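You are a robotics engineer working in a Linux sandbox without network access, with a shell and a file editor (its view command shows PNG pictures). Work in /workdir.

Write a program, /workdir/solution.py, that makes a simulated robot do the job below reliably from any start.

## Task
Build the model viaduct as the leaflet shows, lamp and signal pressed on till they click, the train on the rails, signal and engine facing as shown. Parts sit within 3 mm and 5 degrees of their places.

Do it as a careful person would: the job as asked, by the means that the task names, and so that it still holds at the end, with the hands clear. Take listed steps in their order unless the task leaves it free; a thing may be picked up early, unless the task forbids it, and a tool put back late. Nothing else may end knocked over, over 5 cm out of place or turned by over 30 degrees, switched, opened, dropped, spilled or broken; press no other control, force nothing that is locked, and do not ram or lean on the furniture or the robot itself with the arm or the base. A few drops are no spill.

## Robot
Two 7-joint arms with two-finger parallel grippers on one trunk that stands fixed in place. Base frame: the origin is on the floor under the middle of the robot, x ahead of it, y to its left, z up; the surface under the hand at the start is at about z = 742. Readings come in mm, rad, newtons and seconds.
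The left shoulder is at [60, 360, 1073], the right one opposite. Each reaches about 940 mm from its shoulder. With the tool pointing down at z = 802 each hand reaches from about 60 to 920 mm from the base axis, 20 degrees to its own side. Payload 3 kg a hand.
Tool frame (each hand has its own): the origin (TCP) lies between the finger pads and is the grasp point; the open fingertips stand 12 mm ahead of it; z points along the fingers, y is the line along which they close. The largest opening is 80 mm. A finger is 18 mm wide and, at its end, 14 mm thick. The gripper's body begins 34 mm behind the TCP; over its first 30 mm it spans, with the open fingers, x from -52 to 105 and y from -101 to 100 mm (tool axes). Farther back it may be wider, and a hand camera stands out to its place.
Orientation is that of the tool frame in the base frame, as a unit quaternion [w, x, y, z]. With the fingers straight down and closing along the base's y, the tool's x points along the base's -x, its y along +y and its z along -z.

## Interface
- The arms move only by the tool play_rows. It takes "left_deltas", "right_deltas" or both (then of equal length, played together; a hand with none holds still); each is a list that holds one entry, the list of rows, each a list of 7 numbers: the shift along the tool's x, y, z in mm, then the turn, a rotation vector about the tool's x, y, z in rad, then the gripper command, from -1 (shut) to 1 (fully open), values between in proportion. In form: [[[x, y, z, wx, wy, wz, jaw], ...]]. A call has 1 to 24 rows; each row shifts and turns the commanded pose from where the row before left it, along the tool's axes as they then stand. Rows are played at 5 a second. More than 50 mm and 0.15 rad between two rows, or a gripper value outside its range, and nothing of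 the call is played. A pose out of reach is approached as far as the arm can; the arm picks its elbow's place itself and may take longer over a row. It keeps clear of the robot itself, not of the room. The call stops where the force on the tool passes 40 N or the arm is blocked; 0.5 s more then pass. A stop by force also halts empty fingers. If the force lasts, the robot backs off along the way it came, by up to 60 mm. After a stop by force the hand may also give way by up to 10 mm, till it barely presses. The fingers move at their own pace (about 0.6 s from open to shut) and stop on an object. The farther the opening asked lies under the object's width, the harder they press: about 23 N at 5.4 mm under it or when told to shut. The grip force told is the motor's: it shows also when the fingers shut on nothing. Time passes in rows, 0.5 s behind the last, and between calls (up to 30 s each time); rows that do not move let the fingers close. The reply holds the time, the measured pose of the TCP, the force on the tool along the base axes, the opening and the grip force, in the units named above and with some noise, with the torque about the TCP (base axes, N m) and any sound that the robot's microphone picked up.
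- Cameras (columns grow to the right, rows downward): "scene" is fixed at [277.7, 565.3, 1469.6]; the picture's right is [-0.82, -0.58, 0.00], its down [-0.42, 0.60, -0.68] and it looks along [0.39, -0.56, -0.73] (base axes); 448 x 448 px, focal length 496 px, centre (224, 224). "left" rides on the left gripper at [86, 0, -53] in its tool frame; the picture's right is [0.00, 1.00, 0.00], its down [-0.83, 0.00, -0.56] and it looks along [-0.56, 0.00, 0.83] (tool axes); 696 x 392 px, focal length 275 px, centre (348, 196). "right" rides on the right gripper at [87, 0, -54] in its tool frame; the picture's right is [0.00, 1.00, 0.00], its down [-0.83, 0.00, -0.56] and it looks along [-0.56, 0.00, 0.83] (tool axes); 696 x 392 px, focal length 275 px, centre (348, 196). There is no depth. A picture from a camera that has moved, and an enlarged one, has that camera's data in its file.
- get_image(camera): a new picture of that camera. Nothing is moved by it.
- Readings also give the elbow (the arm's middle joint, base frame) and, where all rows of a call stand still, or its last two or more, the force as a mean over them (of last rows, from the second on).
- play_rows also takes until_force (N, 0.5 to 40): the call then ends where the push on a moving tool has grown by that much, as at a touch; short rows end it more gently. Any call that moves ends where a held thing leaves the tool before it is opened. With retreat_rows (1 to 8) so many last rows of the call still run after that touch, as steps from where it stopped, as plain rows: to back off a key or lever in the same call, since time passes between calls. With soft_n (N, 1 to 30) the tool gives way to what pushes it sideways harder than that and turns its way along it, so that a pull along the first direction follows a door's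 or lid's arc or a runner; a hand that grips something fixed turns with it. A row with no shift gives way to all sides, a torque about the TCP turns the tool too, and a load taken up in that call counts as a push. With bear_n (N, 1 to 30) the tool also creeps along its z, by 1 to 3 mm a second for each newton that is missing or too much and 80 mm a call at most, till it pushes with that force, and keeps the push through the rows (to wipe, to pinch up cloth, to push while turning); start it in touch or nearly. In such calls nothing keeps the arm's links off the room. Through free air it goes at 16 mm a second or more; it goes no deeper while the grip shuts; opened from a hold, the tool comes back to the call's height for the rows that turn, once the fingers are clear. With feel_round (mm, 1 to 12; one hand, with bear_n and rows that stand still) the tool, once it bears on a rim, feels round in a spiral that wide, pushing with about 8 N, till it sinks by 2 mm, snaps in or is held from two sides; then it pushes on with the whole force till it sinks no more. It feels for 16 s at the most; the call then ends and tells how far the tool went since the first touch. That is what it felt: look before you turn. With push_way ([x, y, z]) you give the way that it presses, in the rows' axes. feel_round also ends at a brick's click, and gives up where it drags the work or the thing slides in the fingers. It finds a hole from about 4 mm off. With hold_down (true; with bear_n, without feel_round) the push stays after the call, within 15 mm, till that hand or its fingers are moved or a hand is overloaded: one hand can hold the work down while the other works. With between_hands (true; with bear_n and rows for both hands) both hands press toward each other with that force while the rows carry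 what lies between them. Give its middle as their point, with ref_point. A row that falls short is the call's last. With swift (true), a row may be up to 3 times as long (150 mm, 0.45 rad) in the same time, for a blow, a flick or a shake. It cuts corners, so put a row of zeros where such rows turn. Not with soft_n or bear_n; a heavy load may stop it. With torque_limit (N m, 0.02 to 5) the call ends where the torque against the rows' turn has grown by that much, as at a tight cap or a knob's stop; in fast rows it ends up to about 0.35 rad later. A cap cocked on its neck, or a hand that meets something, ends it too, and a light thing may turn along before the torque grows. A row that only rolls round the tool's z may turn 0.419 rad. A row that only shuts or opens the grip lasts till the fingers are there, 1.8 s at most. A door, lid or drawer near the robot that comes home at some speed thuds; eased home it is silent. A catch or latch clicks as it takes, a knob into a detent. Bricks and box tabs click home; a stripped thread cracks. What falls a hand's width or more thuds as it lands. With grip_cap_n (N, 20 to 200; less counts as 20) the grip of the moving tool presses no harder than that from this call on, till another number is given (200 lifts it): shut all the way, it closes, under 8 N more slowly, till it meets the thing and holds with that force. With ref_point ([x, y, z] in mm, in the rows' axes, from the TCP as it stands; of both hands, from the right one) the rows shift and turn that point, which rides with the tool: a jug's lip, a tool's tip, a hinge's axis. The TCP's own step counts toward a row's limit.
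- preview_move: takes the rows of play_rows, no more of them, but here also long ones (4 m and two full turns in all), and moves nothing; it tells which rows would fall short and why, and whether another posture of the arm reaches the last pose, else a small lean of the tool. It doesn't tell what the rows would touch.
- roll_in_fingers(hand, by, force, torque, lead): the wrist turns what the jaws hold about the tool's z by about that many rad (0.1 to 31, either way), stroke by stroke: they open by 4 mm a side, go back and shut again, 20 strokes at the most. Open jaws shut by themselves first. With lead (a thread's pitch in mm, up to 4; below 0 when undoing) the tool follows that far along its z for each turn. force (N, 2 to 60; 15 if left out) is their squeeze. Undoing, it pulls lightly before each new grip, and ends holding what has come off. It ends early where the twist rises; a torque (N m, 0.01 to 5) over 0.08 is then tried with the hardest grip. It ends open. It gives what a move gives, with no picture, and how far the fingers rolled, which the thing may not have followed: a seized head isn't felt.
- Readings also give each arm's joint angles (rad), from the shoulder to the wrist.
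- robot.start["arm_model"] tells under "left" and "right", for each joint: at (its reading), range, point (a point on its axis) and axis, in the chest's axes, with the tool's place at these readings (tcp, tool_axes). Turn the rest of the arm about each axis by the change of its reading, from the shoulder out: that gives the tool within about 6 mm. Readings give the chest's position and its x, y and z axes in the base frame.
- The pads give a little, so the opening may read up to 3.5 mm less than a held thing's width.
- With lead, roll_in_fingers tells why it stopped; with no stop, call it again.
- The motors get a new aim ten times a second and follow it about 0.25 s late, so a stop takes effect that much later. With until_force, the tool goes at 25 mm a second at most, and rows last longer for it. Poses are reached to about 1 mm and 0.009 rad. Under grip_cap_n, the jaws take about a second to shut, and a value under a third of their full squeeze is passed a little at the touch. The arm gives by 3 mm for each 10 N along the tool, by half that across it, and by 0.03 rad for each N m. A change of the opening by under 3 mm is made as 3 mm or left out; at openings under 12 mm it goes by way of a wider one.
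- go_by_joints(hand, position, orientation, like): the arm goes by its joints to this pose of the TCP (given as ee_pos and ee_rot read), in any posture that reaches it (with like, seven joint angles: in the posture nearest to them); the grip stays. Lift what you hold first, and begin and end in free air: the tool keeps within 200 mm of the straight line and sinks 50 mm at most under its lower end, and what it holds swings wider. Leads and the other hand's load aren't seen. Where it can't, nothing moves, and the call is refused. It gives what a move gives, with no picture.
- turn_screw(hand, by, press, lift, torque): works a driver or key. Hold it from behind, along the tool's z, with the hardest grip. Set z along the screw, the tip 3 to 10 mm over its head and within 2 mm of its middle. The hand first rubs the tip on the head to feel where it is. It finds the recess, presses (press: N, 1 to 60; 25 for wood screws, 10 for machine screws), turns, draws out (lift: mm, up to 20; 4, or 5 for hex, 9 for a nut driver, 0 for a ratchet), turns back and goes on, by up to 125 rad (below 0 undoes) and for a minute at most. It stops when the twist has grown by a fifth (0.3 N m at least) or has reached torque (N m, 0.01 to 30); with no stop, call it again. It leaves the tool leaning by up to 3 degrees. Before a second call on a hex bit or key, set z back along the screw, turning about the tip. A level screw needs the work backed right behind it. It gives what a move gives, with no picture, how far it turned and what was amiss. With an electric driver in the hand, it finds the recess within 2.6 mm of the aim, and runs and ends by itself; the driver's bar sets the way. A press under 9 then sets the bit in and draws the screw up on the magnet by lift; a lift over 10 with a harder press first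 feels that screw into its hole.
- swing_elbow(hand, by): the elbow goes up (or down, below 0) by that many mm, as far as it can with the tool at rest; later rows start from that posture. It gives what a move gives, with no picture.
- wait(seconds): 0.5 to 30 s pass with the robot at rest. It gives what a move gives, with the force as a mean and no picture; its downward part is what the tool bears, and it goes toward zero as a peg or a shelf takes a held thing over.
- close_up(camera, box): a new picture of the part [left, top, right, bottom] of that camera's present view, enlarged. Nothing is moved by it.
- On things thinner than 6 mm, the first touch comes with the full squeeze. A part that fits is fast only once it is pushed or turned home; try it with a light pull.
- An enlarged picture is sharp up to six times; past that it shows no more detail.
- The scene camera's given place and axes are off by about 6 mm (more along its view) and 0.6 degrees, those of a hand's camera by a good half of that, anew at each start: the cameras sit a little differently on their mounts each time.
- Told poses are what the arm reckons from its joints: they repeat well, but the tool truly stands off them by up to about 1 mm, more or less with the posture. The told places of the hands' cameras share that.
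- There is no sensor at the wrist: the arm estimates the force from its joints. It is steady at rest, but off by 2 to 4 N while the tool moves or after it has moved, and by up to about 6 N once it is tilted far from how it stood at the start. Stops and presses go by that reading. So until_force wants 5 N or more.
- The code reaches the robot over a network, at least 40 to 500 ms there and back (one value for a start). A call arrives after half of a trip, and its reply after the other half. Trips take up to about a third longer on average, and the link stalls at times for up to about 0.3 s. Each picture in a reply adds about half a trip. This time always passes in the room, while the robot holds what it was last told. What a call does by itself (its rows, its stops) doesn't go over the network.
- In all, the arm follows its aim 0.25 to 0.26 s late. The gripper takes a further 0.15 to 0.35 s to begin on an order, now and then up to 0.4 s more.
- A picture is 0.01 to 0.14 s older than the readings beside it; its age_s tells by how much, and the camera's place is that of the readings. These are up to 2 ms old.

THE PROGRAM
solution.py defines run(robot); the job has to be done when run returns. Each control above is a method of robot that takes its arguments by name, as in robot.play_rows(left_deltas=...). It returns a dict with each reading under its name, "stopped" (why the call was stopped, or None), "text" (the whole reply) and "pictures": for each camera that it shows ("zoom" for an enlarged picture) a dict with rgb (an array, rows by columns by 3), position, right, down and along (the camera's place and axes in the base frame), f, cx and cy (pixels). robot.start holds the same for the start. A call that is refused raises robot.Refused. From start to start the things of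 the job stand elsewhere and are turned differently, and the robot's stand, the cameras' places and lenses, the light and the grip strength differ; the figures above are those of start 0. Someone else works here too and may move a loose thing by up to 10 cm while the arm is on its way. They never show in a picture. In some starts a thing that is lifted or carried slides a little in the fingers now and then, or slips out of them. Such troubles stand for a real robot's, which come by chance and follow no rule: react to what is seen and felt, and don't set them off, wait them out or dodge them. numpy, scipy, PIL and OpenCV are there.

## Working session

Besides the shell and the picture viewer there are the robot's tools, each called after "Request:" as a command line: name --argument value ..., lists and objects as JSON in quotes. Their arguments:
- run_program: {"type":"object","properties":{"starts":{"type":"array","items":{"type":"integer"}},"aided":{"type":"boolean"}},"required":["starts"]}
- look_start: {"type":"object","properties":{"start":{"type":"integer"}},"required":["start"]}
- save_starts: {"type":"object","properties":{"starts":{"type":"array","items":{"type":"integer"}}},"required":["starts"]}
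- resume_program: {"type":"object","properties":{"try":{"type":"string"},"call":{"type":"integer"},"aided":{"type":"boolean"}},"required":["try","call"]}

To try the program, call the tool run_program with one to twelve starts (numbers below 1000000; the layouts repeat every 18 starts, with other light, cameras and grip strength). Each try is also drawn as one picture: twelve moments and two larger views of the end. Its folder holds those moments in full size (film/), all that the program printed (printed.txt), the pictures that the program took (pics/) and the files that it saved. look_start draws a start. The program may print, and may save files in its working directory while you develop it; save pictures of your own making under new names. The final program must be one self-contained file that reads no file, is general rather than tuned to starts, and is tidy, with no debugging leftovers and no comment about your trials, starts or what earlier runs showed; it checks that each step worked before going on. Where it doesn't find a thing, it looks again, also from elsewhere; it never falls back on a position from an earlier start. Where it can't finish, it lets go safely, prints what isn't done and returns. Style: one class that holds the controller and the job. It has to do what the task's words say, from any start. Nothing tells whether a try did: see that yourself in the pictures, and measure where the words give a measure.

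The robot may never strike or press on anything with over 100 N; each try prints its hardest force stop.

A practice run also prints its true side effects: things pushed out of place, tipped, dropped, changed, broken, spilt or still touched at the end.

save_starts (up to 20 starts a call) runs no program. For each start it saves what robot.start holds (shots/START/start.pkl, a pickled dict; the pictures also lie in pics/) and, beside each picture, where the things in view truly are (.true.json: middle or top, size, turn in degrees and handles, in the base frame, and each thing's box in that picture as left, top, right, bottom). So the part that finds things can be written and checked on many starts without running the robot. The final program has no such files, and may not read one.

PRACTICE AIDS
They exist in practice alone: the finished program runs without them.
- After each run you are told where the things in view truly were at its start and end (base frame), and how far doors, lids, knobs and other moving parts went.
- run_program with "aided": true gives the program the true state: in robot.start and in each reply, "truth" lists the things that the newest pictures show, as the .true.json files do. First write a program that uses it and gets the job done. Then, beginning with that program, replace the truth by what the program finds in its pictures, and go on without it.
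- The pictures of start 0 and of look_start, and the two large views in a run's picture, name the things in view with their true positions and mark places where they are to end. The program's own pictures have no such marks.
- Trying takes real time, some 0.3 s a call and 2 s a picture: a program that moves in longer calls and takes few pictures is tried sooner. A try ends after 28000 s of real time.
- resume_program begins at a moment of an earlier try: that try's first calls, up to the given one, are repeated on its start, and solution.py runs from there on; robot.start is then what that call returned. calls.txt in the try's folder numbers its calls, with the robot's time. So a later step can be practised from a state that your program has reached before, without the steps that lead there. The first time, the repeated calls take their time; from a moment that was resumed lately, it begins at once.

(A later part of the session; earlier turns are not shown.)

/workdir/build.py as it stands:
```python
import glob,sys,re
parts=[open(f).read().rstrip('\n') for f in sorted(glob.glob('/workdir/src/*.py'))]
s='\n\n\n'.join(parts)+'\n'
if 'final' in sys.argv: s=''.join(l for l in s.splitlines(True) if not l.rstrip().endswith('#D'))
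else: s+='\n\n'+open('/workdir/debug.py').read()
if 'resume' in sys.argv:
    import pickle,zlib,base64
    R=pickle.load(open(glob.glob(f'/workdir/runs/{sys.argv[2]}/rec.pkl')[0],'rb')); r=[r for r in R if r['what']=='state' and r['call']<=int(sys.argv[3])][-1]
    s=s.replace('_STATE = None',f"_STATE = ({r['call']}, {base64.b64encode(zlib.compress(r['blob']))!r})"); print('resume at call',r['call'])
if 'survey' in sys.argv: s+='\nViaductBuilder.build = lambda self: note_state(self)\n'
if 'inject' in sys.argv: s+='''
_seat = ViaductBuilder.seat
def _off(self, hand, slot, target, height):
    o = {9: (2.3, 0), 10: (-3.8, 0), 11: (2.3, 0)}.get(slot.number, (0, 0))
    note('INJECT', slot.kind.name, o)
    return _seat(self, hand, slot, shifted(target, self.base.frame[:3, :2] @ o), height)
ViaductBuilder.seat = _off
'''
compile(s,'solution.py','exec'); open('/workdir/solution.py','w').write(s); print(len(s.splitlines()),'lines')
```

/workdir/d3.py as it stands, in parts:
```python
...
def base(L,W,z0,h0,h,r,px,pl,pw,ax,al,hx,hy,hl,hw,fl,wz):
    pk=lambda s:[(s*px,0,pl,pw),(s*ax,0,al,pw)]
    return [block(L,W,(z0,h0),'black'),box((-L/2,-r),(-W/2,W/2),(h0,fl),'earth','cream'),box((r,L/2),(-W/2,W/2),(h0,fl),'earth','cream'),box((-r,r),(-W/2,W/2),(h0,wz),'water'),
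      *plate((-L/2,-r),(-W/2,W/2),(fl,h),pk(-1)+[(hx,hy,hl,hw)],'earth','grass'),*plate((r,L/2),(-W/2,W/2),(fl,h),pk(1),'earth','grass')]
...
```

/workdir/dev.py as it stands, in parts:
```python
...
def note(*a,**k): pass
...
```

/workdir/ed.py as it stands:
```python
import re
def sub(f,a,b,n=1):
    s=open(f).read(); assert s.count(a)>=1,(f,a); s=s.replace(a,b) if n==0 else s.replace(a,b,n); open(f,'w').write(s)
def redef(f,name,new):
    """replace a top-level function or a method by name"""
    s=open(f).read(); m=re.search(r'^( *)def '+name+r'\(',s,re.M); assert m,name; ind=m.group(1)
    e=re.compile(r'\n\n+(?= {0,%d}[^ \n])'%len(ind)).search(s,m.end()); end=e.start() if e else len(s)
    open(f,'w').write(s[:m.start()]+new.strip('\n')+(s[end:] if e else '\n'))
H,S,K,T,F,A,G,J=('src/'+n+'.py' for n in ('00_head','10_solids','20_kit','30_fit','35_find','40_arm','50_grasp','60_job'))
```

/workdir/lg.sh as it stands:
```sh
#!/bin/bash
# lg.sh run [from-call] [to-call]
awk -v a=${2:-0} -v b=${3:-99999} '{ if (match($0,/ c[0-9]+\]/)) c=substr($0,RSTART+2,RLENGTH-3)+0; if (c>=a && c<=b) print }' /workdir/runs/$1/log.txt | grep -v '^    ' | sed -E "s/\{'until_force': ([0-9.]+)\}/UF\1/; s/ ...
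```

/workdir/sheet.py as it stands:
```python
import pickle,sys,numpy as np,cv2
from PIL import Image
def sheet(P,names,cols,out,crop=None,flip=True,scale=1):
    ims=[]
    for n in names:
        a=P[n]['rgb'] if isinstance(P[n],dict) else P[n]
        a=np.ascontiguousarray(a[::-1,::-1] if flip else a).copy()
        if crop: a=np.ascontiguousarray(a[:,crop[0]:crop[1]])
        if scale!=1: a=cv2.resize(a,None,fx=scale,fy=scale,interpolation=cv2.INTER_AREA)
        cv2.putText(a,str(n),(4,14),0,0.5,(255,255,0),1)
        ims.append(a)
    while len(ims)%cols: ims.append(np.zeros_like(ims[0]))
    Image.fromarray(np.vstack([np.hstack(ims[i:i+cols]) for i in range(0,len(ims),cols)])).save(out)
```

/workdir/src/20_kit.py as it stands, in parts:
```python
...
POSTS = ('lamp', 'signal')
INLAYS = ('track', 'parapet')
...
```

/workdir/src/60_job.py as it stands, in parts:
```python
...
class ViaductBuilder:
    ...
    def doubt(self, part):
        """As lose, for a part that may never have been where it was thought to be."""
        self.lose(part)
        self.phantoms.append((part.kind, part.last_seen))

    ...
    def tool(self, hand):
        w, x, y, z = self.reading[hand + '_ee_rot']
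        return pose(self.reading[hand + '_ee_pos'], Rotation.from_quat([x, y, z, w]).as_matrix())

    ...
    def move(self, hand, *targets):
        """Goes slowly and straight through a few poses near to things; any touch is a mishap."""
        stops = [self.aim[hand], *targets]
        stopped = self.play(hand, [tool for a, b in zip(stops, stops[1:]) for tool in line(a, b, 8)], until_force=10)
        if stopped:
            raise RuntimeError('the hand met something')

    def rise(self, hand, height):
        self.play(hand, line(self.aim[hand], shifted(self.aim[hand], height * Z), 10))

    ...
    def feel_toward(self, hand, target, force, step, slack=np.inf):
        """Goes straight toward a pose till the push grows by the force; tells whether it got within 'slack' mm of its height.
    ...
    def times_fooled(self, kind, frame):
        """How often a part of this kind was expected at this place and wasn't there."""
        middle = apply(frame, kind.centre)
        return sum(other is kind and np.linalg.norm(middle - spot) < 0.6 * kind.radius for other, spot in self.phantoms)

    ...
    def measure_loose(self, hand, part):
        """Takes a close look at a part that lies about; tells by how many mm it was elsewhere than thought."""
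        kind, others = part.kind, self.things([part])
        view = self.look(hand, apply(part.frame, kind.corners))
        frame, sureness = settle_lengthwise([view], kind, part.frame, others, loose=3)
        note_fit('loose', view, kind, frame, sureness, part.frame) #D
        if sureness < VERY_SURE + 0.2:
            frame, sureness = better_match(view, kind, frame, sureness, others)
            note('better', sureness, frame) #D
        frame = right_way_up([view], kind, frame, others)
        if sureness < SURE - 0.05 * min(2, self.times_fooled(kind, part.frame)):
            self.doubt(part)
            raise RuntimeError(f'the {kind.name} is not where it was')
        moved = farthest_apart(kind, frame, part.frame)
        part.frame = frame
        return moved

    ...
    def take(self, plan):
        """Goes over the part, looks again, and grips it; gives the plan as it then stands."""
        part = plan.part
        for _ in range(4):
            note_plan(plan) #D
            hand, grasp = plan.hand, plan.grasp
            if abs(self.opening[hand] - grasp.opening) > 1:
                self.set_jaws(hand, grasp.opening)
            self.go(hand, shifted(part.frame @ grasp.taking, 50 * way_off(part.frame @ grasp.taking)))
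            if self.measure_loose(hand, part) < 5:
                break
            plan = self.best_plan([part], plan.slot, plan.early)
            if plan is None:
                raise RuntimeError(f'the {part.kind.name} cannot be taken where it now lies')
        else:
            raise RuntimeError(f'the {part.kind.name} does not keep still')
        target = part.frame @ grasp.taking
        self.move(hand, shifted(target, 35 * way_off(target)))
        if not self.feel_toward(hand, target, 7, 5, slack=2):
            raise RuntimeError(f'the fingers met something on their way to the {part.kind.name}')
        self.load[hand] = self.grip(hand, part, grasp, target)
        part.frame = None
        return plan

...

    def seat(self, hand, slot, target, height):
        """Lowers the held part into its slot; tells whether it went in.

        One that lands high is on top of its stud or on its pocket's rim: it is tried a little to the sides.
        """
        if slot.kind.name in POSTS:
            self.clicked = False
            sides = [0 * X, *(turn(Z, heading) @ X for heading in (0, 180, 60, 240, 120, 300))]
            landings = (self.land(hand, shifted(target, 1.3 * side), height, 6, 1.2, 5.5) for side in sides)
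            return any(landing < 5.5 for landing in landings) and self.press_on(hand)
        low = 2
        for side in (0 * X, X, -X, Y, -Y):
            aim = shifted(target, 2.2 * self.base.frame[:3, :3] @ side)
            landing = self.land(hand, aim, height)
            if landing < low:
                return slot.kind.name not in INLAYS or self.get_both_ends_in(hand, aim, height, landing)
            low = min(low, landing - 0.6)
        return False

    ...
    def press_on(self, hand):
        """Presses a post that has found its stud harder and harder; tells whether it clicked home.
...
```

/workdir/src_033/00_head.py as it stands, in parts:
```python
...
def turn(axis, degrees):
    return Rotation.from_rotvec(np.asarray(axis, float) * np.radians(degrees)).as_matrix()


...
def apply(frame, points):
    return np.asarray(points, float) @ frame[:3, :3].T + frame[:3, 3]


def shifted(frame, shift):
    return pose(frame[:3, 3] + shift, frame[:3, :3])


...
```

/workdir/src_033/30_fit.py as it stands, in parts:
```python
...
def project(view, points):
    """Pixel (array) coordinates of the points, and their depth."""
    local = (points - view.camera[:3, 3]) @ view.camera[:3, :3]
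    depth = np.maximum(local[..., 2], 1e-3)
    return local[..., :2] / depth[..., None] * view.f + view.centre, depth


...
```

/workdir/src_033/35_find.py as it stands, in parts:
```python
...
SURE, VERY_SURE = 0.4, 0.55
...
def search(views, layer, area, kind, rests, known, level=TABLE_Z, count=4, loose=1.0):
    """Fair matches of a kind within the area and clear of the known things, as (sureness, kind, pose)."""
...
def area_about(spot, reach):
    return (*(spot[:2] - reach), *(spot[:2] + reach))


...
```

```bash
cd /workdir && W=190 ./lg.sh 034_start62 645 748
```

```text
[c645] loose v106 parapet 0.80 <429.3,-148.3,739.6 yaw-0.2 tilt0.9> d [-0.1 0.8 -1. ] [ 0.1 -0.6 -0.2]
[c646] play l 5 UF10 t=1282 [ 427.1 -149.9 801.9] err [ 1. -0.7 0.9] 0.75 F [0.2, 0.5, 1.9] gap 17.20 el 1271 
[c647] play l 10 UF7 t=1285 [ 426.4 -150. 767.2] err [ 0.3 -1.3 1.2] 0.75 F [-0.2, 0.5, 1.6] gap 17.20 el 1250 
[c648] play l 1 t=1286 [ 426.3 -150. 767.3] err [ 0.2 -1.3 1.3] 0.75 F [-0.1, 0.5, 1.9] gap 7.20 el 1250 
[c649] play l 5 t=1287 [ 426.5 -149.6 792. ] err [ 0.3 -0.4 0.5] 0.81 F [0.0, -0.4, -2.1] gap 7.20 el 1265 
[c650] play l 21 t=1292 [647.5 -19.9 906.1] err [-0.4 2. -1.6] 0.53 F [2.0, -2.0, 1.3] gap 0.00 el 1227 STOP20: the held thing left the tool; the comma heard: thud
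[c650] MISHAP the parapet slipped out of the fingers
[c651] play l 1 t=1293 [647.5 -19.8 905.9] err [-0.2 1. -1.1] 0.61 F [1.4, -1.6, 0.8] gap 10.00 el 1228 
[c652] play l 7 t=1295 [647.8 -20. 951.3] err [-0.1 0.4 -0.3] 0.61 F [1.3, -0.2, -1.7] gap 10.00 el 1247 
[c652] state 275
[c653] play l 15 t=1299 [ 375.9 478.3 1061. ] err [-4.1 -1.7 1. ] 0.54 F [1.1, -1.9, -0.5] gap 10.00 el 1286 
[c654] play l 1 t=1300 [ 376.3 478.6 1061.3] err [-0.5 -0.6 0.9] 0.50 F [0.2, -1.5, 0.1] gap 10.00 el 1287 
[c655] straighten left None
[c656] play r 14 t=1308 [ 638.1 -51.1 1051.9] err [-0.9 1.1 -0.9] 0.36 F [0.9, -1.3, 0.1] gap 17.20 el 1328 
[c658] play r 12 t=1311 [ 659.5 -32.4 1054.3] err [-1. -0. -0.6] 0.30 F [1.1, -0.2, -0.5] gap 17.20 el 1336 
[c660] play r 21 t=1316 [ 630.8 -23.5 1054.7] err [-0.4 0. -0.2] 0.28 F [0.7, -0.7, 0.3] gap 17.20 el 1302 
[c662] play r 17 t=1320 [ 642.7 -40.7 1055. ] err [-0.4 0.3 0.4] 0.43 F [0.5, 0.4, 1.4] gap 17.20 el 1360 
[c663] closely parapet [647.5 -22.6 887.5] 4 [0.0, 0.87] <585.4,-43.2,745.3 yaw106.1 tilt81.8>
[c663] state 275
[c663] PLAN parapet right cost 7.45 w 8.20 lean 16 15 from <504.0,148.8,742.6 yaw30.0 tilt1.0> to slot
[c664] play r 24 t=1354 [501.7 146.4 818. ] err [ 0.2 0. -0.9] 0.16 F [1.8, -0.1, 0.7] gap 17.20 el 1273 
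[c665] loose v111 parapet 0.97 <505.7,149.6,741.8 yaw30.0 tilt1.4> d [ 1.7 0.8 -0.8] [ 0.3 -0.4 -0. ]
[c666] play r 4 UF10 t=1356 [503.3 147.8 802.6] err [ 0.3 0.5 -0.5] 0.18 F [0.5, -0.4, 1.3] gap 17.20 el 1264 
[c667] play r 10 UF7 t=1358 [503.4 147.6 767.8] err [ 0.6 -0. -0.3] 0.18 F [1.0, 0.6, 1.6] gap 17.20 el 1242 
[c668] play r 1 t=1359 [503.3 147.5 767.8] err [ 0.5 -0.1 -0.3] 0.18 F [1.0, 0.5, 1.6] gap 7.30 el 1242 
[c669] play r 5 t=1361 [503.2 147.8 793. ] err [0.2 0.2 0. ] 0.18 F [1.0, 0.3, -0.1] gap 7.30 el 1258 
[c670] play r 24 t=1367 [ 648.9 -122.7 905.5] err [-0.1 0.8 0.4] 0.27 F [-0.7, -0.8, -0.4] gap 7.30 el 1305 
[c671] play r 2 t=1368 [ 654.9 -125.4 907.7] err [-0.1 0.3 0.8] 0.20 F [-0.5, -0.9, -0.8] gap 7.30 el 1304 
[c672] load v112 parapet 0.75 <655.0,-122.8,881.0 yaw91.9 tilt1.0> d [ 1. 0.2 -0.2] [0.4 0.1 0.2]
[c672] site v112 asm 0.83 <687.6,-72.6,742.1 yaw-88.0 tilt0.3> d [ 0.3 0. -0.2] [-0. -0.2 0.1]
[c673] play r 7 t=1371 [708.8 -75. 900.4] err [ 0.1 -0.6 -0. ] 0.13 F [0.1, -0.9, 0.4] gap 7.30 el 1256 
[c674] play r 5 UF10 t=1372 [708.3 -74.5 888.4] err [-0.5 -0.1 -0.1] 0.28 F [1.0, -0.4, 1.5] gap 7.30 el 1250 
[c675] load v113 parapet 0.74 <707.9,-72.2,861.8 yaw92.1 tilt0.6> d [-0.1 -0. 0. ] [0. 0.3 0.1]
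[c675] site v113 asm 0.85 <688.1,-72.9,741.9 yaw-88.1 tilt0.2> d [ 0.4 -0.2 -0. ] [-0.1 -0.5 0. ]
[c675] miss [2. 0.6 0.4]
[c675] INJECT parapet (-3.8, 0)
[c676] play r 1 UF10 t=1374 [710. -70.5 886.6] err [-0.2 -0.4 -0.5] 0.25 F [0.4, -1.0, 1.1] gap 7.30 el 1249 
[c677] play r 13 UF7 t=1377 [710.6 -70.2 879. ] err [ 0.4 -0.1 0. ] 0.45 F [-0.4, -1.3, 1.6] gap 7.30 el 1245 STOP11
[c678] play r 7 UF7 t=1378 [710.9 -70.5 879. ] err [ 0.7 -0.4 0. ] 0.25 F [-0.6, -1.0, 1.5] gap 7.30 el 1245 STOP5
[c678] landed 1.41
[c679] play r 1 t=1379 [709.5 -70.5 888. ] err [-0.7 -0.4 -0.6] 0.32 F [1.8, -0.9, -0.3] gap 7.30 el 1248 
[c680] play r 1 UF10 t=1380 [710.8 -72.5 887.3] err [0.5 0.1 0.2] 0.32 F [0.3, -0.5, 1.0] gap 7.30 el 1249 
[c681] play r 13 UF7 t=1383 [710.7 -72.6 878.2] err [ 0.4 -0. 0. ] 0.39 F [-0.6, -1.2, 2.4] gap 7.30 el 1245 STOP12
[c682] play r 7 UF7 t=1385 [710.8 -72.7 878. ] err [ 0.5 -0.1 0. ] 0.40 F [-0.1, -0.5, 2.3] gap 7.30 el 1245 STOP6
[c682] landed 0.40
[c683] play r 1 t=1386 [710.6 -72.9 878.1] err [ 0.3 -0.3 0.1] 0.17 F [0.7, -0.9, 1.4] gap 17.40 el 1245 
[c684] play r 7 t=1388 [710.1 -73. 923.1] err [-0.2 -0.3 0.1] 0.17 F [0.8, 0.2, -1.7] gap 17.40 el 1265 
[c685] built v114 parapet 0.87 <708.6,-69.8,850.2 yaw91.8 tilt0.2> d [-1.1 1.8 -0.7] [ 0.4 0. -0.1]
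[c685] state 275
[c685] PLAN signal right cost 20.53 w 4.60 lean 30 66 from <454.3,11.7,748.9 yaw131.1 tilt95.7> to <482.8,0.0,740.0 yaw0.0 tilt0.0>
[c686] play r 1 t=1404 [710.1 -72.9 922.9] err [-0.1 -0.1 -0.2] 0.17 F [0.9, 0.1, -1.6] gap 39.40 el 1265 
[c687] play r 23 t=1410 [483.8 38.6 804.8] err [-0.5 0.7 -1.2] 0.34 F [0.6, -0.3, 0.7] gap 39.40 el 1186 
[c688] loose v115 signal 0.92 <455.1,12.0,748.8 yaw131.5 tilt96.0> d [ 0.7 0.4 -0.1] [-0.8 -0.3 0.4]
[c689] play r 4 UF10 t=1411 [484.4 39.2 790.6] err [-0.1 0.3 -0.1] 0.11 F [1.1, -1.2, 1.1] gap 39.40 el 1177 
[c690] play r 10 UF7 t=1414 [485.5 38.9 755.8] err [0.6 0.4 0.1] 0.14 F [0.2, -2.1, 0.6] gap 39.40 el 1158 
[c691] play r 1 t=1415 [485.6 38.9 755.8] err [0.7 0.4 0.1] 0.13 F [0.6, -2.4, 0.1] gap 2.90 el 1158 
[c692] play r 5 t=1417 [485.9 39.4 780.7] err [ 0.7 0.7 -0.1] 0.13 F [0.4, -2.1, -1.1] gap 2.90 el 1172 
[c693] play r 23 t=1422 [482.3 11.1 805.3] err [-0.6 -0.1 0.6] 0.23 F [2.3, 0.4, 0.1] gap 2.90 el 1152 
[c694] load v116 signal 0.78 <482.6,0.4,765.5 yaw-1.0 tilt0.4> d [1.1 0.2 0.5] [ 0.4 -0. -0.9]
[c695] play r 5 UF10 t=1424 [481.8 11. 788.1] err [ 0.2 -0.1 -0.1] 0.38 F [1.6, -0.7, 1.4] gap 2.90 el 1139 
[c696] play r 13 UF5 t=1426 [482.3 11.3 780.9] err [0.7 0.2 0. ] 0.49 F [1.1, 0.6, 1.5] gap 2.90 el 1134 STOP10
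[c697] play r 1 t=1428 [481.8 10.8 780.6] err [ 0.2 -0.3 -0.3] 0.28 F [1.6, 0.4, 0.8] gap 62.50 el 1136 
[c698] play r 7 t=1430 [481.6 10.9 825.9] err [-0.1 -0.1 0.1] 0.16 F [0.9, -0.4, -1.5] gap 62.50 el 1167 
[c698] state 275
[c698] PLAN signal left cost 13.11 w 4.60 lean 15 15 from <482.8,-0.4,740.0 yaw-0.2 tilt0.2> to <482.8,0.0,740.0 yaw0.0 tilt0.0>
[c699] play l 1 t=1441 [ 379.8 480.1 1060.4] err [-0.1 -0.1 -0.1] 0.00 F [1.3, -0.4, 0.5] gap 16.90 el 1374 
[c700] play r 20 t=1446 [ 378.1 -479.1 1061.3] err [-1.9 0.9 1.3] 0.16 F [0.5, -0.5, -0.5] gap 62.50 el 1370 
[c701] play l 18 t=1450 [481. -0.4 820. ] err [-0.9 -0.2 -0.7] 0.18 F [0.2, 1.3, 0.4] gap 16.90 el 1315 
[c702] loose v117 signal 0.91 <480.7,-1.1,740.5 yaw-1.0 tilt0.8> d [-1.8 -0.7 0.6] [ 0.1 0.6 -0.8]
[c703] play l 4 UF10 t=1452 [479.5 -1. 805.3] err [-0.6 0. -1. ] 0.27 F [0.2, 0.0, 1.3] gap 16.90 el 1306 
[c704] play l 10 UF7 t=1454 [480. -1.5 770.5] err [-0.1 -0.4 -0.8] 0.27 F [1.3, -1.7, 0.9] gap 16.90 el 1286 
[c705] play l 1 t=1456 [480.1 -1.5 770.6] err [-0. -0.4 -0.7] 0.27 F [1.5, -1.6, 0.9] gap 4.00 el 1286 
[c706] play l 5 t=1457 [479.8 -0.8 795.5] err [-0.3 0.4 -0.5] 0.27 F [-0.6, 0.2, -2.5] gap 4.00 el 1302 
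[c707] play l 1 t=1458 [481.1 -0.5 795.2] err [-0.6 -0.5 0.1] 0.34 F [-0.2, -0.7, -0.8] gap 4.00 el 1302 
[c708] load v118 signal 0.85 <481.7,-1.0,765.3 yaw0.2 tilt0.5> d [-0.2 -0.4 0. ] [-0.1 0.2 0.3]
[c709] play l 5 UF10 t=1460 [481.3 0.8 779.2] err [-0.6 0.4 0.2] 0.18 F [1.6, -0.2, 1.4] gap 4.00 el 1293 
[c710] play l 13 UF5 t=1462 [481.6 0.5 770.6] err [-0.3 0.1 0. ] 0.18 F [-0.2, 0.9, 1.6] gap 4.00 el 1286 STOP10
[c711] play l 1 t=1464 [481.6 0.5 770.6] err [-0.3 0.1 0. ] 0.18 F [-0.2, 0.7, 1.2] gap 40.90 el 1286 
[c712] play l 7 t=1466 [480.9 0.9 815.2] err [-0.9 0.5 -0.4] 0.18 F [1.4, -0.2, -1.2] gap 40.90 el 1314 
[c712] state 275
[c712] MISHAP there is no way to take the parapet to its place
[c713] play l 7 t=1476 [480.7 0.4 860.6] err [-0.7 -0.1 0.2] 0.18 F [0.8, -1.2, -0.9] gap 40.90 el 1339 
[c713] state 275
[c714] play l 15 t=1480 [ 380.1 480.7 1059.6] err [ 0.1 0.7 -0.4] 0.26 F [0.0, -3.0, -0.8] gap 40.90 el 1375 
[c715] play r 13 t=1483 [ 531.9 -39.2 1004.7] err [-1. 1. -0.8] 0.23 F [1.1, -1.9, -0.4] gap 62.50 el 1361 
[c717] play r 14 t=1486 [ 592.9 -54.4 1011.7] err [-0.7 0.8 -0.4] 0.40 F [1.3, -0.5, 0.4] gap 62.50 el 1333 
[c719] play r 14 t=1490 [ 599.3 -41.2 1011.9] err [ 0.1 0. -0.5] 0.50 F [0.5, 0.6, 0.2] gap 62.50 el 1369 
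[c720] site v119 asm 0.81 <686.7,-72.5,743.1 yaw-88.3 tilt0.3> d [0. 0. 0.1] [-0. -0.1 -0. ]
[c720] built v121 hut 0.58 <640.1,-4.4,753.7 yaw-87.0 tilt0.4> d [-0.3 -0.7 1. ] [0.5 0. 1.3]
[c720] built v120 track 0.84 <686.1,-71.7,853.1 yaw-88.3 tilt1.2> d [-0.2 0.5 0.1] [ 0.1 -1. -0. ]
[c720] built v120 parapet 0.88 <708.1,-70.9,852.2 yaw-88.3 tilt0.8> d [0.4 0.8 0.2] [ 0.1 -0.6 -0. ]
[c720] review signal 0.54 <483.5,-0.7,740.3 yaw0.5 tilt0.1>
[c720] review engine 0.63 <803.4,-70.5,741.7 yaw8.2 tilt0.9>
[c720] found parapet 0.79 <585.0,-43.3,746.2 yaw-73.9 tilt88.2>
[c720] state 316
[c720] PLAN parapet right cost 12.86 w 18.40 lean 40 90 from <585.0,-43.3,746.2 yaw-73.9 tilt88.2> to <429.0,-180.0,740.0 yaw0.0 tilt0.0>
[c721] play r 1 t=1514 [ 599.2 -41.2 1011.9] err [-0. 0. -0.3] 0.61 F [0.3, 0.5, 0.0] gap 26.60 el 1369 
[c722] play r 16 t=1518 [568.3 35.7 807.8] err [-1.4 -0.3 -0.3] 0.17 F [0.9, -0.2, 1.1] gap 26.60 el 1214 
[c723] loose v122 parapet 0.50 <585.7,-42.2,746.1 yaw-73.8 tilt88.2> d [ 0.7 1.2 -0.1] [-0.1 0. 0.1]
[c723] better 0.87 <590.1,-43.3,759.7 yaw-73.8 tilt179.5>
[c723] PLAN parapet right cost 13.28 w 7.90 lean 40 140 from <590.1,-43.3,759.7 yaw-73.8 tilt179.5> to <504.0,150.0,740.0 yaw180.0 tilt0.0>
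[c724] play r 1 t=1543 [568.3 35.7 807.8] err [-0.9 -0.2 -0.2] 0.17 F [0.8, -0.1, 1.0] gap 16.60 el 1214 
[c725] play r 3 t=1544 [566.9 33.7 811.3] err [-0.6 0.9 0.3] 0.16 F [1.5, -0.4, 1.9] gap 16.60 el 1216 
[c726] loose v123 parapet 0.84 <589.8,-43.3,758.9 yaw-73.9 tilt179.5> d [-0.3 -0. -0.7] [-0.1 -0. -0. ]
[c727] play r 5 UF10 t=1546 [567.3 32.7 795.5] err [-0.2 -0.1 0.4] 0.25 F [1.1, -0.9, 2.4] gap 16.60 el 1208 
[c728] play r 10 UF7 t=1549 [567. 33.2 766. ] err [-0.7 0.3 -0. ] 0.25 F [1.5, -1.3, 0.9] gap 16.60 el 1188 STOP10
[c729] play r 4 UF7 t=1550 [567.3 33.4 766. ] err [-0.4 0.5 -0. ] 0.23 F [0.9, -0.5, 1.0] gap 16.60 el 1189 STOP4
[c729] MISHAP the fingers met something on their way to the parapet
[c730] play r 7 t=1552 [567. 33.1 811. ] err [-0.3 0.3 -0. ] 0.38 F [2.6, -0.1, -1.4] gap 16.60 el 1215 
[c731] play r 21 t=1557 [ 382.3 -480.5 1061.6] err [ 2.3 -0.5 1.6] 0.47 F [1.3, -0.3, 0.4] gap 16.60 el 1372 
[c732] play l 13 t=1560 [ 511.7 7.5 1010.1] err [1.2 0.1 1.4] 0.30 F [-0.7, 0.7, -0.2] gap 40.90 el 1365 
[c734] play l 24 t=1567 [ 551.1 18.2 1013.4] err [1.8 1.3 0.6] 0.23 F [-0.5, -2.1, 0.1] gap 40.90 el 1372 
[c735] play l 19 t=1571 [ 579.9 24.8 1015.5] err [ 0.4 0.5 -0. ] 0.25 F [0.5, 0.7, -0.7] gap 40.90 el 1362 
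[c737] play l 4 t=1573 [ 580.9 24.2 1030.8] err [ 1.3 -0.3 0.8] 0.20 F [1.1, 0.1, -1.6] gap 40.90 el 1367 
[c738] straighten left None
[c739] play l 23 t=1583 [ 571.3 34.2 1015.8] err [-1.3 -1.2 -0.1] 0.44 F [-0.2, 1.4, 1.4] gap 40.90 el 1372 
[c740] site v124 asm 0.86 <686.0,-71.8,742.8 yaw-88.2 tilt0.1> d [-0.1 -0. 0. ] [ 0. 0.1 -0. ]
[c740] built v125 hut 0.83 <639.8,-2.8,753.6 yaw-86.6 tilt1.3> d [-0.3 0.1 1. ] [ 0.8 -0.8 1.6]
[c740] built v126 track 0.80 <685.7,-71.7,852.7 yaw-88.3 tilt0.6> d [-0.1 0.1 -0. ] [-0.1 -0.4 -0.1]
[c740] built v126 parapet 0.90 <707.5,-70.9,851.6 yaw-88.3 tilt0.3> d [ 0.2 0.2 -0.2] [ 0. -0.1 -0.1]
[c740] review parapet 0.48 <589.8,-41.5,759.1 yaw-73.8 tilt178.8>
[c740] review signal 0.55 <482.5,-0.1,740.6 yaw0.3 tilt0.4>
[c740] state 316
[c740] PLAN parapet right cost 13.32 w 7.90 lean 40 140 from <589.8,-41.5,759.1 yaw-73.8 tilt178.8> to <504.0,150.0,740.0 yaw180.0 tilt0.0>
[c741] play l 23 t=1611 [ 380.7 481.2 1060. ] err [0.7 1.2 0. ] 0.41 F [0.3, -1.4, -0.3] gap 40.90 el 1373 
[c742] play r 21 t=1616 [565.6 34.8 809.6] err [-1. 0.5 -0.4] 0.36 F [2.2, 0.7, 1.6] gap 16.60 el 1216 
[c743] loose v127 parapet 0.85 <589.8,-42.8,759.1 yaw-73.9 tilt178.8> d [-0.1 -1.3 0. ] [-0.1 -0. -0.2]
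[c744] play r 4 UF10 t=1618 [566.2 33.2 794.6] err [-0.9 0. -0.3] 0.48 F [2.1, 0.4, 2.0] gap 16.60 el 1208 
[c745] play r 9 UF7 t=1620 [566.5 33.5 765.9] err [-1.1 0.2 -0. ] 0.48 F [1.5, 0.2, 1.3] gap 16.60 el 1190 STOP9
[c746] play r 4 UF7 t=1622 [566.7 33.8 765.9] err [-0.9 0.5 -0. ] 0.48 F [1.3, 0.5, 1.3] gap 16.60 el 1189 STOP4
[c746] MISHAP the fingers met something on their way to the parapet
[c747] play r 7 t=1624 [565.9 33.8 810.5] err [-0.9 0.7 -0.4] 0.07 F [1.4, 0.4, -0.9] gap 16.60 el 1216 
[c748] play r 21 t=1628 [ 382. -480.4 1060.6] err [ 2. -0.4 0.6] 0.43 F [-0.2, 0.1, 1.0] gap 16.60 el 1372 
```

```bash
cd /workdir && cat d58.py && python d58.py 034_start62 122 123 && grep -n "SURE *=\|SURE, " src/*.py | head -3 && sed -n '/^def better_match/,/^def /p;/^def right_way_up/,/^def /p;/^def settle(/,/^def /p;/^def settle_lengthwise/,/^def /p;/^def search_closely/,/^def /p' src/35_find.py src/30_fit.py
```

```text
from dev import *
R=load_rec(sys.argv[1]); kit=make_kit(); ims={}
for n in map(int,sys.argv[2:]):
    v=rec_view(R,n); img=v.rgb.copy()
    for r in R:
        if r.get('n')==n and r['what'] in('load','built','loose'): img=overlay(v,kit[r['name']],r['frame'],img=img)
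    ims[str(n)]=img
sheet(ims,list(ims),2,'v/fit.png')
src/35_find.py:22:SURE, VERY_SURE = 0.4, 0.55
src/35_find.py:384:    return (rival, score) if score > max(SURE, sureness) + 0.1 else (frame, sureness)
def settle(views, kind, frame, others, reach=4.0, loose=1.0):
    """Fits a thing that rests on a top to the pictures; gives its pose and how sure that is, 0 to 1.

    'loose' scales how far its height and lean may give, though it can't be sunk in the table.
    In being sure, each picture is allowed a small error of its own.
    """
    start = slide_to_edges(views, kind, frame, others, level_moves(kind, reach), reach)
    lean = loose * (1.5 if kind.radius < 70 else 0.6)
    stiffness = stiffness_of((reach, reach, 0.7 * loose), (lean, lean, 1.25 * reach))
    frame, support, _ = snap_to_edges(views, kind, start, others, stiffness, spreads=(1.5, 0.8, 0.4))
    possible = np.exp(-(min(0, height_over_table(kind, frame) + 3.5) / 4) ** 2)
    if len(views) < 2:
        return frame, possible * sureness_of(support, *colour_match(views, kind, frame, others))
    verdicts = []
    for view in views:
        own, support, _ = snap_to_edges([view], kind, frame, others, stiffness_of((1, 1, 0.5), (0.5, 0.5, 1)), spreads=(0.8, 0.4))
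        verdicts.append((support, *colour_match([view], kind, own, others)))
    supports, colours, showing = np.array(verdicts).T
    return frame, possible * np.average(sureness_of(supports, colours, showing.max()), weights=showing ** 2 + 1e-6)


def settle_lengthwise(views, kind, frame, others, loose=1.0):
def settle_lengthwise(views, kind, frame, others, loose=1.0):
    """As settle, but a long part, whose ends tell little, is tried at several places along its length."""
    frame, sureness = settle(views, kind, frame, others, loose=loose)
    shifts = (-24, -16, -8, 8, 16, 24) if kind.radius > 70 and sureness > 0.15 else ()
    tries = [settle(views, kind, frame @ pose(shift * X), others, loose=loose) for shift in shifts]
    best = max(tries, key=lambda item: item[1], default=(frame, sureness))
    return best if best[1] > sureness + 0.1 else (frame, sureness)


def best_views(views, point, count=3):
def right_way_up(views, kind, frame, others):
    """The track's plain underside fits wherever the track does, so it lies the right way up if its rails show at all."""
    if kind.name == 'track' and frame[2, 2] < -0.9:
        upright, sureness = settle(views, kind, frame @ pose(kind.high[2] * Z, turn(X, 180)), others)
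        if sureness > 0.3:
            return upright
    return frame


def find_mat(layer, area):
def search_closely(views, kind, spot, known, hint=None):
    """The best match, as (sureness, pose), of a kind that lies or leans near a spot, on the table or on known things."""
    area = area_about(spot, kind.radius + 45)
    layer = cache(partial(plan_layer, views, area))
    skins = [apply(frame, form.skin) for form, frame in known]
    beneath = [skin[np.linalg.norm(skin[:, :2] - spot[:2], axis=1) < 25, 2] for skin in skins]
    tops = sorted({TABLE_Z + 8 * round((heights.max() - TABLE_Z) / 8) for heights in beneath if len(heights)})
    found = [] if hint is None else refined(views, kind, hint, known, 3)
    for level, rests in product([TABLE_Z, *tops[-3:]], (kind.rests, kind.leanings)):
        found += search(views, layer, area, kind, rests, known, level, 2, loose=5)
    best = 0.0, None
    for sureness, _, frame in found:
        resting = max(frame[2, :3] @ (rest @ twin)[2, :3] for rest in kind.rests for twin in kind.symmetry) > 0.99
        if not resting or height_over_table(kind, frame) > 4:
            sureness -= 0.05 if gap_between(kind, frame, np.vstack(skins), 6) < 5 else 0.2
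        if sureness > best[0]:
            best = sureness, frame
    return best


def better_match(view, kind, frame, sureness, others):
def better_match(view, kind, frame, sureness, others):
    """Another way of lying, at about the same place, if it suits the picture clearly better; gives pose and sureness."""
    spot = apply(frame, kind.centre)
    area = area_about(spot, kind.radius + 45)
    rivals = search([view], cache(partial(plan_layer, [view], area)), area, kind, kind.rests, others, count=2, loose=3)
    rivals = [(rival, score) for score, _, rival in rivals if np.linalg.norm(apply(rival, kind.centre) - spot) < 25]
    rival, score = max(rivals, key=lambda item: item[1], default=(None, 0))
    return (rival, score) if score > max(SURE, sureness) + 0.1 else (frame, sureness)


def sight_base(view, kind, frame, reaches):
```

View /workdir/v/fit.png

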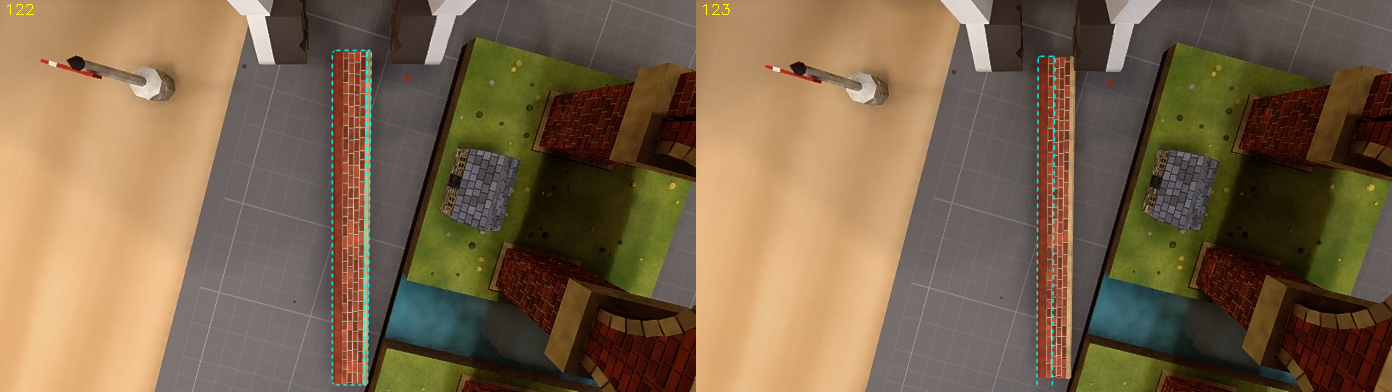

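```bash
cd /workdir && sed -n '/^def colour_match/,/^def /p;/^def sureness_of/,/^def /p' src/30_fit.py src/35_find.py && sed -n 1,60p src/35_find.py
```

```text
def sureness_of(support, colour, showing=1.0):
    """How sure a fit is, 0 to 1, from the share of its edges that were found, its colours, and how much of it shows."""
    return support ** 2 * colour ** 0.5 * min(1.0, 0.4 + showing)


def fit_in_hand(view, kind, frame, others, reach):
def colour_match(views, form, frame, others):
    """How well the visible surface has its paints, 0 to 1, and how much of it the pictures show."""
    pick = slice(1200)
    points, normals = apply(frame, form.faces.points[pick]), form.faces.normals[pick] @ frame[:3, :3].T
    paints = in_daylight(form.faces.paints[pick], normals[:, 2])
    suits, showing = {}, 0.0
    for view in views:
        pixels = project(view, points)[0]
        seen = (unit(view.camera[:3, 3] - points) * normals).sum(1) > 0.25
        seen[seen] = ~hidden(form.planes, form.faces.points[pick][seen], apply(inverse(frame), view.camera[:3, 3]))
        possible = seen.sum()
        seen &= in_picture(view, pixels, 2)
        seen[seen] = unblocked(view, points[seen], others)
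        showing = max(showing, seen.sum() / max(possible, 1))
        for paint in set(paints[seen]):
            chosen = seen & (paints == paint)
            shade = 0.3 * (1 - normals[chosen, 2].clip(0))
            shadow = (1 - np.linalg.norm(points[chosen] - view.tool[:3, 3], axis=1) / 200).clip(0)
            suits.setdefault(paint, []).extend(likeness(unpacked(lookup(view.colours, pixels[chosen])), paint, shade, shadow))
    if not suits:
        return 0.0, 0.0
    means = [np.log(np.mean(values) + 0.03) for values in suits.values()]
    return np.exp(np.average(means, weights=[len(values) ** 0.5 for values in suits.values()])), showing


def level_moves(form, reach):
# ---------------------------------------------------------------- finding things in pictures

# Brightness, red over green and green over blue (logarithms, against the grey mat), then the leeway of each.
PAINTS = {
    'baize': (-0.1, -0.4, 0.14, 0.45, 0.15, 0.1),
    'ballast': (0.05, 0.08, 0.09, 0.55, 0.12, 0.11), 'black': (-0.6, 0.08, 0.04, 0.5, 0.12, 0.12),
    'brass': (0.05, 0.17, 0.8, 0.45, 0.12, 0.3), 'brick': (-0.35, 0.6, 0.27, 0.45, 0.24, 0.15),
    'cream': (0.45, 0.06, 0.19, 0.45, 0.07, 0.08), 'dark green': (-0.45, -0.24, 0.16, 0.38, 0.13, 0.11),
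    'door': (-0.55, -0.12, -0.04, 0.4, 0.16, 0.1), 'earth': (-0.3, 0.2, 0.27, 0.45, 0.12, 0.2),
    'glass': (0.42, 0.06, 0.42, 0.45, 0.11, 0.2), 'grass': (-0.04, -0.12, 0.75, 0.4, 0.1, 0.22),
    'green': (-0.35, -0.5, 0.5, 0.45, 0.18, 0.18), 'load': (-0.3, 0.2, 0.6, 0.9, 0.12, 0.7),
    'mat': (-0.03, 0.0, 0.0, 0.35, 0.06, 0.05), 'paper': (0.55, 0.02, 0.04, 0.5, 0.08, 0.09),
    'pale brick': (-0.02, 0.44, 0.26, 0.42, 0.19, 0.14), 'pit': (0.0, 0.14, 0.28, 0.8, 0.13, 0.2),
    'red': (-0.25, 0.72, 0.25, 0.4, 0.25, 0.22), 'scarlet': (-0.1, 0.95, 0.12, 0.45, 0.35, 0.15),
    'slate': (-0.25, -0.01, -0.04, 0.4, 0.08, 0.06), 'steel': (0.5, 0.0, 0.03, 0.45, 0.08, 0.08),
    'stone': (0.35, 0.13, 0.33, 0.45, 0.09, 0.15), 'wall': (0.1, 0.09, 0.14, 0.5, 0.1, 0.12),
    'water': (-0.05, -0.4, -0.07, 0.45, 0.15, 0.1), 'white': (0.55, 0.04, 0.11, 0.36, 0.08, 0.09),
    'wood': (0.45, 0.15, 0.28, 0.35, 0.07, 0.1), 'yellow': (-0.05, 0.27, 1.05, 0.5, 0.12, 0.3),
}
MAT_COLOUR = np.array([4.73, 0.10, 0.04], np.float32)
SHADOW_TINT = np.array([1, -0.12, -0.1], np.float32)
SURE, VERY_SURE = 0.4, 0.55
CELL = 2.0
MAT_SIZE = np.array([330, 760])
LEAFLET_WIDTH = 420
# The marks that tell which way round a nearly symmetric part lies: their paint, and points on them.
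MARKS = {'base': ('cream', [(-70 + x, -44 + y, 10) for x in (-8, 0, 8) for y in (-4, 4)]),
         'deck': ('brass', [(x, 21.5, z) for x in (-103, 103) for z in (18, 20, 21.5)])}
SLEEPERS = [(x, 0, 9) for x in range(-96, 97, 6)]


def tones(image):
    return np.stack([image.mean(-1), image[..., 0] - image[..., 1], image[..., 1] - image[..., 2]], -1)


def packed(colours):
    return np.rint(80 * colours + 110).clip(0, 255).astype(np.uint8)


def unpacked(colours):
    return (colours.astype(np.float32) - 110) / 80


def likeness(colours, paint, shade=0.0, shadow=0.0):
    """How well colours suit a paint, 0 to 1, on a face that should be 'shade' and may be 'shadow' darker than a top."""
    spec = np.array(PAINTS[paint], np.float32)
    miss = colours - spec[:3]
    miss[..., 0] += shade
    miss -= miss[..., :1].clip(-np.reshape(shadow, (-1, 1)), 0) * SHADOW_TINT
    return 1 / (1 + ((miss / spec[3:]) ** 2).sum(-1) ** 2 / 4)


def in_daylight(paints, upward):
    """The paints as they look on faces whose normals point up by so much: brick that faces the light looks pale."""
    return np.where((paints == 'brick') & (upward > 0.8), 'pale brick', paints)


def told_camera(picture):
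    axes = np.column_stack([picture['right'], picture['down'], picture['along']])
    return pose(picture['position'], Rotation.from_matrix(axes).as_matrix())
```

```bash
cd /workdir && for r in runs/0[23]*_*; do b=$(basename $r); [ -f $r/log.txt ] && W=170 ./lg.sh $b | awk -v b=$b '/ loose /{l=$0} / better /{split(l,a," "); if ($3 != a[5]) print b, l, "=>", $0}' | cut -c1-230; done
```

```text
032_start51 [c209] loose v52 deck 0.51 <481.4,-90.3,741.8 yaw0.2 tilt0.9> d [ 2.4 -0.5 1.8] [-0.2 -1.3 -0. ] => [c209] better 0.62 <479.0,-90.2,742.1 yaw0.2 tilt1.3>
032_start54 [c725] loose v222 parapet 0.58 <580.0,-254.0,754.6 yaw-73.3 tilt178.6> d [0.1 0.4 0.2] [ 0.1 -0.3 -0.1] => [c725] better 0.69 <579.0,-249.7,759.0 yaw-73.3 tilt179.5>
032_start54 [c828] loose v246 parapet 0.47 <584.1,-253.5,743.4 yaw106.5 tilt81.9> d [-0.3 1.1 -3.3] [1.1 0.9 0. ] => [c828] better 0.58 <577.2,-273.4,761.3 yaw-73.4 tilt178.2>
033_start54 [c233] loose v60 track 0.65 <487.2,-276.1,742.5 yaw71.5 tilt0.9> d [0.5 0.6 0.2] [-1.1 0.6 -0. ] => [c233] better 0.82 <487.2,-276.0,743.1 yaw-108.5 tilt0.2>
033_start54 [c238] loose v61 track 0.65 <486.9,-277.2,742.7 yaw-108.6 tilt0.7> d [-0.2 -1.1 -0.4] [-0.5 0.3 -0.1] => [c238] better 0.79 <487.3,-276.2,743.0 yaw-108.6 tilt0.1>
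033_start54 [c432] loose v104 wagon 0.33 <427.8,9.0,739.6 yaw0.6 tilt2.2> d [-1.1 -0.3 1.2] [-1. 1.3 0.1] => [c432] better 0.55 <430.7,-4.2,751.6 yaw0.2 tilt89.6>
033_start57 [c106] loose v33 pier 0.72 <606.5,201.5,743.4 yaw97.8 tilt1.4> d [0.2 1.2 0.5] [ 0.6 0.8 -0.4] => [c106] better 0.85 <606.8,199.1,742.6 yaw97.9 tilt0.4>
034_start61 [c178] loose v50 abutment 0.59 <410.3,114.8,752.5 yaw148.4 tilt85.9> d [ 0.8 -1.2 -0.7] [-0.3 0.2 0.5] => [c178] better 0.76 <409.2,115.6,754.3 yaw30.1 tilt90.0>
034_start62 [c723] loose v122 parapet 0.50 <585.7,-42.2,746.1 yaw-73.8 tilt88.2> d [ 0.7 1.2 -0.1] [-0.1 0. 0.1] => [c723] better 0.87 <590.1,-43.3,759.7 yaw-73.8 tilt179.5>
```

```bash
cd /workdir && cat > e78.py <<'EOF'
from ed import *
redef(J,'land','''
    def land(self, hand, target, height, force=7, step=1.5, depth=2.5, slack=3):
        """Lowers the held part from a height at which it is clear of the model; gives how high it comes to rest."""
        if self.aim[hand][2, 3] < target[2, 3] + height - 3:
            self.rise(hand, target[2, 3] + height - self.aim[hand][2, 3])
        self.move(hand, shifted(target, (height - 1.5) * Z))
        self.feel_toward(hand, shifted(target, -depth * Z), force, step, slack)
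        note('landed', self.tool(hand)[2, 3] - target[2, 3]) #D
        return self.tool(hand)[2, 3] - target[2, 3]
''')
redef(J,'seat','''
    def seat(self, hand, slot, target, height):
        """Lowers the held part into its slot; tells whether it went in. One that lands high is tried a little to the sides."""
        if slot.kind.name in POSTS:
            return self.find_stud(hand, target, height) and self.press_on(hand)
        if slot.kind.name in INLAYS:
            return self.find_groove(hand, target, height)
        first = self.land(hand, target, height)
        sides = (shifted(target, 2.2 * self.base.frame[:3, :3] @ side) for side in (X, -X, Y, -Y))
        return first < 2 or any(self.land(hand, aim, height) < min(2, first - 0.6) for aim in sides)

    def find_stud(self, hand, target, height):
        self.clicked = False
        sides = [0 * X, *(turn(Z, heading) @ X for heading in (0, 180, 60, 240, 120, 300))]
        return any(self.land(hand, shifted(target, 1.3 * side), height, 6, 1.2, slack=8) < 5.5 for side in sides)
''')
redef(J,'get_both_ends_in','''
    def find_groove(self, hand, target, height):
        """A long part lands only a little higher with one end on the rim than when it is in, so landings are compared."""
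        earlier = []
        for across in (0, 1.8, -1.8):
            for along in (0, 2.4, 0, -2.4, 1.2, -1.2, 3.6, -3.6):
                landing = self.land(hand, shifted(target, self.base.frame[:3, :2] @ (along, across)), height, depth=5.5, slack=0)
                if landing > 4:
                    break
                if earlier and landing < min(2.2, max(earlier) - 1.3, min(earlier) + 0.6):
                    return True
                earlier.append(landing)
        return False
''')
sub(J,"""        if sureness < VERY_SURE + 0.2:
            frame, sureness = better_match""","""        fooled = self.times_fooled(kind, part.frame)
        if sureness < (SURE if fooled % 2 else VERY_SURE + 0.2):
            frame, sureness = better_match""")
sub(J,"SURE - 0.05 * min(2, self.times_fooled(kind, part.frame)):","SURE - 0.05 * min(2, fooled):")
sub(J,"""slack=2):
            raise RuntimeError(f'the fingers met""","""slack=2):
            self.doubt(part)
            raise RuntimeError(f'the fingers met""")
redef(F,'better_match','''
def better_match(view, kind, frame, sureness, others):
    """Another way of lying, at about the same place, if it suits the picture clearly better; gives pose and sureness.

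    A way that explains only a strip of what a sure fit covers doesn't count.
    """
    def covered(place):
        return ConvexHull(project(view, apply(place, kind.corners))[0]).volume

    spot = apply(frame, kind.centre)
    area = area_about(spot, kind.radius + 45)
    rivals = search([view], cache(partial(plan_layer, [view], area)), area, kind, kind.rests, others, count=2, loose=3)
    rivals = [(rival, score) for score, _, rival in rivals if np.linalg.norm(apply(rival, kind.centre) - spot) < 25
              and (sureness < SURE or covered(rival) > 0.7 * covered(frame))]
    rival, score = max(rivals, key=lambda item: item[1], default=(None, 0))
    return (rival, score) if score > max(SURE, sureness) + 0.1 else (frame, sureness)
''')
EOF
python e78.py && python build.py && cat dev.py | head -60
```

```text
2531 lines
import pickle,sys,json,time,glob,os
for f in sorted(glob.glob('/workdir/'+os.environ.get('SRC','src')+'/*.py')): exec(compile(open(f).read(),f,'exec'))
from PIL import Image
from sheet import sheet
np.set_printoptions(legacy='1.25',suppress=True,precision=2,linewidth=170)
def mkview(p,fix=np.eye(4)):
    R=np.array([p['right'],p['down'],p['along']]).T; U,_,V=np.linalg.svd(R)
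    return SimpleNamespace(camera=pose(p['position'],U@V)@fix,f=p['f'],centre=np.array([p['cx'],p['cy']])-.5,rgb=p['rgb'],
        image=p["rgb"],blockers=[])
def overlay(v,form,T,others=(),img=None,col=(0,255,255)):
    img=v.rgb.copy() if img is None else img
    t=trace_edges(v,form,T,list(others),1,0.3)
    if t is None: return img
    P=apply(T,form.edges.points[t.index]);H=form.edges.half[t.index]@T[:3,:3].T*0.6
    for a,b in zip(project(v,P-H)[0],project(v,P+H)[0]):
        cv2.line(img,tuple(np.rint(a*16).astype(int)),tuple(np.rint(b*16).astype(int)),col,1,cv2.LINE_AA,4)
    return img
NAMES={'scenic river base':'base','tall brick abutment':'abutment','brick pier':'pier','long brick parapet':'parapet','brick arch':'arch','viaduct deck':'deck','railway track':'track','model steam engine':'engine','model coal wagon':'wagon','model lineside hut':'hut','model lamp post':'lamp','model railway signal':'signal'}
def things_of(tr): return tr['things'] if isinstance(tr,dict) else tr
MOUNT=pose((86,0,-53),np.array([[0,1,0],[-.8273,0,-.5617],[-.5617,0,.8273]]).T)
def realview(p,M=np.eye(4),gap=80):
    cam=told_camera(p); v=make_view(p,cam@M,cam@inverse(MOUNT),gap); v.rgb=p['rgb']; return v
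def note(*a,**k): pass
note_state=note_play=note_view=note_fit=note_world=note_plan=note
def load_rec(run):
    R=pickle.load(open(glob.glob(f'/workdir/runs/{run}/rec.pkl')[0],'rb')); return R
def rec_view(R,n):
    r=[r for r in R if r['what']=='view' and r['n']==n][0]; rgb=cv2.imdecode(r['jpg'],1)
    v=make_view(dict(rgb=rgb,f=r['f'],cx=r['cx'],cy=r['cy']),r['camera'],r['tool'],r['gap']); v.rgb=rgb; v.truth=r['truth']; return v
def yawof(T): return np.degrees(np.arctan2(T[1,0],T[0,0]))
def restored(run, call=99999):
    R=load_rec(run); r=[r for r in R if r['what']=='state' and r['call']<=call][-1]; st=pickle.loads(r['blob']); start=st.pop('start')
    for p in start['pictures'].values(): p['rgb']=np.zeros(p['rgb'],np.uint8)
    B=ViaductBuilder(SimpleNamespace(start=start)); B.base.frame=st.pop('base')
    for p,(frame,slot,seen,early,*more) in zip(B.parts,st.pop('parts')):
        p.frame,p.last_seen,p.early_moves=frame,seen,early; p.pressed=bool(more and more[0])
        if slot is not None: p.slot=B.slots[slot]; p.slot.part=p
    vars(B).update(st); B.call=r['call']; return B
def fs(x): return f'<{x[0,3]:.1f},{x[1,3]:.1f},{x[2,3]:.1f} yaw{yawof(x):.1f} tilt{np.degrees(np.arccos(np.clip(x[2,2],-1,1))):.1f}>'
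def why(B,part,n=5,maxlean=70):
    kind=part.kind; gs=grasps_of(kind,part.frame); out=[]
    clouds={'fix':B.fixtures,'own':apply(part.frame,kind.skin)}
    for i,(k,T) in enumerate(B.things([part])):
        if np.linalg.norm(T[:3,3]-part.frame[:3,3])<300: clouds[k.name+str(i)]=apply(T,k.skin)
    for g in gs:
        t=part.frame@g.frame; lean=np.degrees(np.arccos(-t[2,2]))
        if lean>maxlean or abs(t[2,1])>.2: continue
        room=[solve_arm(a,[t])[1][0] for a in B.arms.values()]
        res={n:hand_gaps(t,g.opening,c) for n,c in clouds.items()}
        out.append((min(min(r[0],r[1]-2.7) for r in res.values()),f"w{g.width} lean{lean:.0f} yaw{yawof(t):.0f} room{np.array(room)} low{height_over_table(fingers(g.opening),t):.1f} "+str({n:np.array(r) for n,r in res.items() if r[0]<.5 or r[1]<3})))
    print(kind.name,fs(part.frame),len(gs),B.mat)
    for o in sorted(out,key=lambda o:-o[0])[:n]: print('   ',o[1])
def topview(B,name='v/top.png',extra=()):
    s=1.3; img=np.full((int(760*s),int(1000*s),3),235,np.uint8)
    px=lambda P:np.rint(np.c_[(500-P[:,1])*s,(1050-P[:,0])*s]).astype(np.int32)
    n,r,f,l=B.mat; cv2.fillConvexPoly(img,px(np.array([[n,r],[f,r],[f,l],[n,l]])),(170,170,170))
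    for p in px(B.fixtures[::3]): cv2.circle(img,tuple(p),1,(0,0,255),-1)
    for k,T in [*B.things(),*extra]:
        for so in k.solids: cv2.polylines(img,[cv2.convexHull(px(apply(T,so.points)))],True,(0,0,0),1)
        cv2.putText(img,getattr(k,'name','')[:4],tuple(px(T[None,:3,3])[0]+8),0,.4,(200,0,0),1)
```

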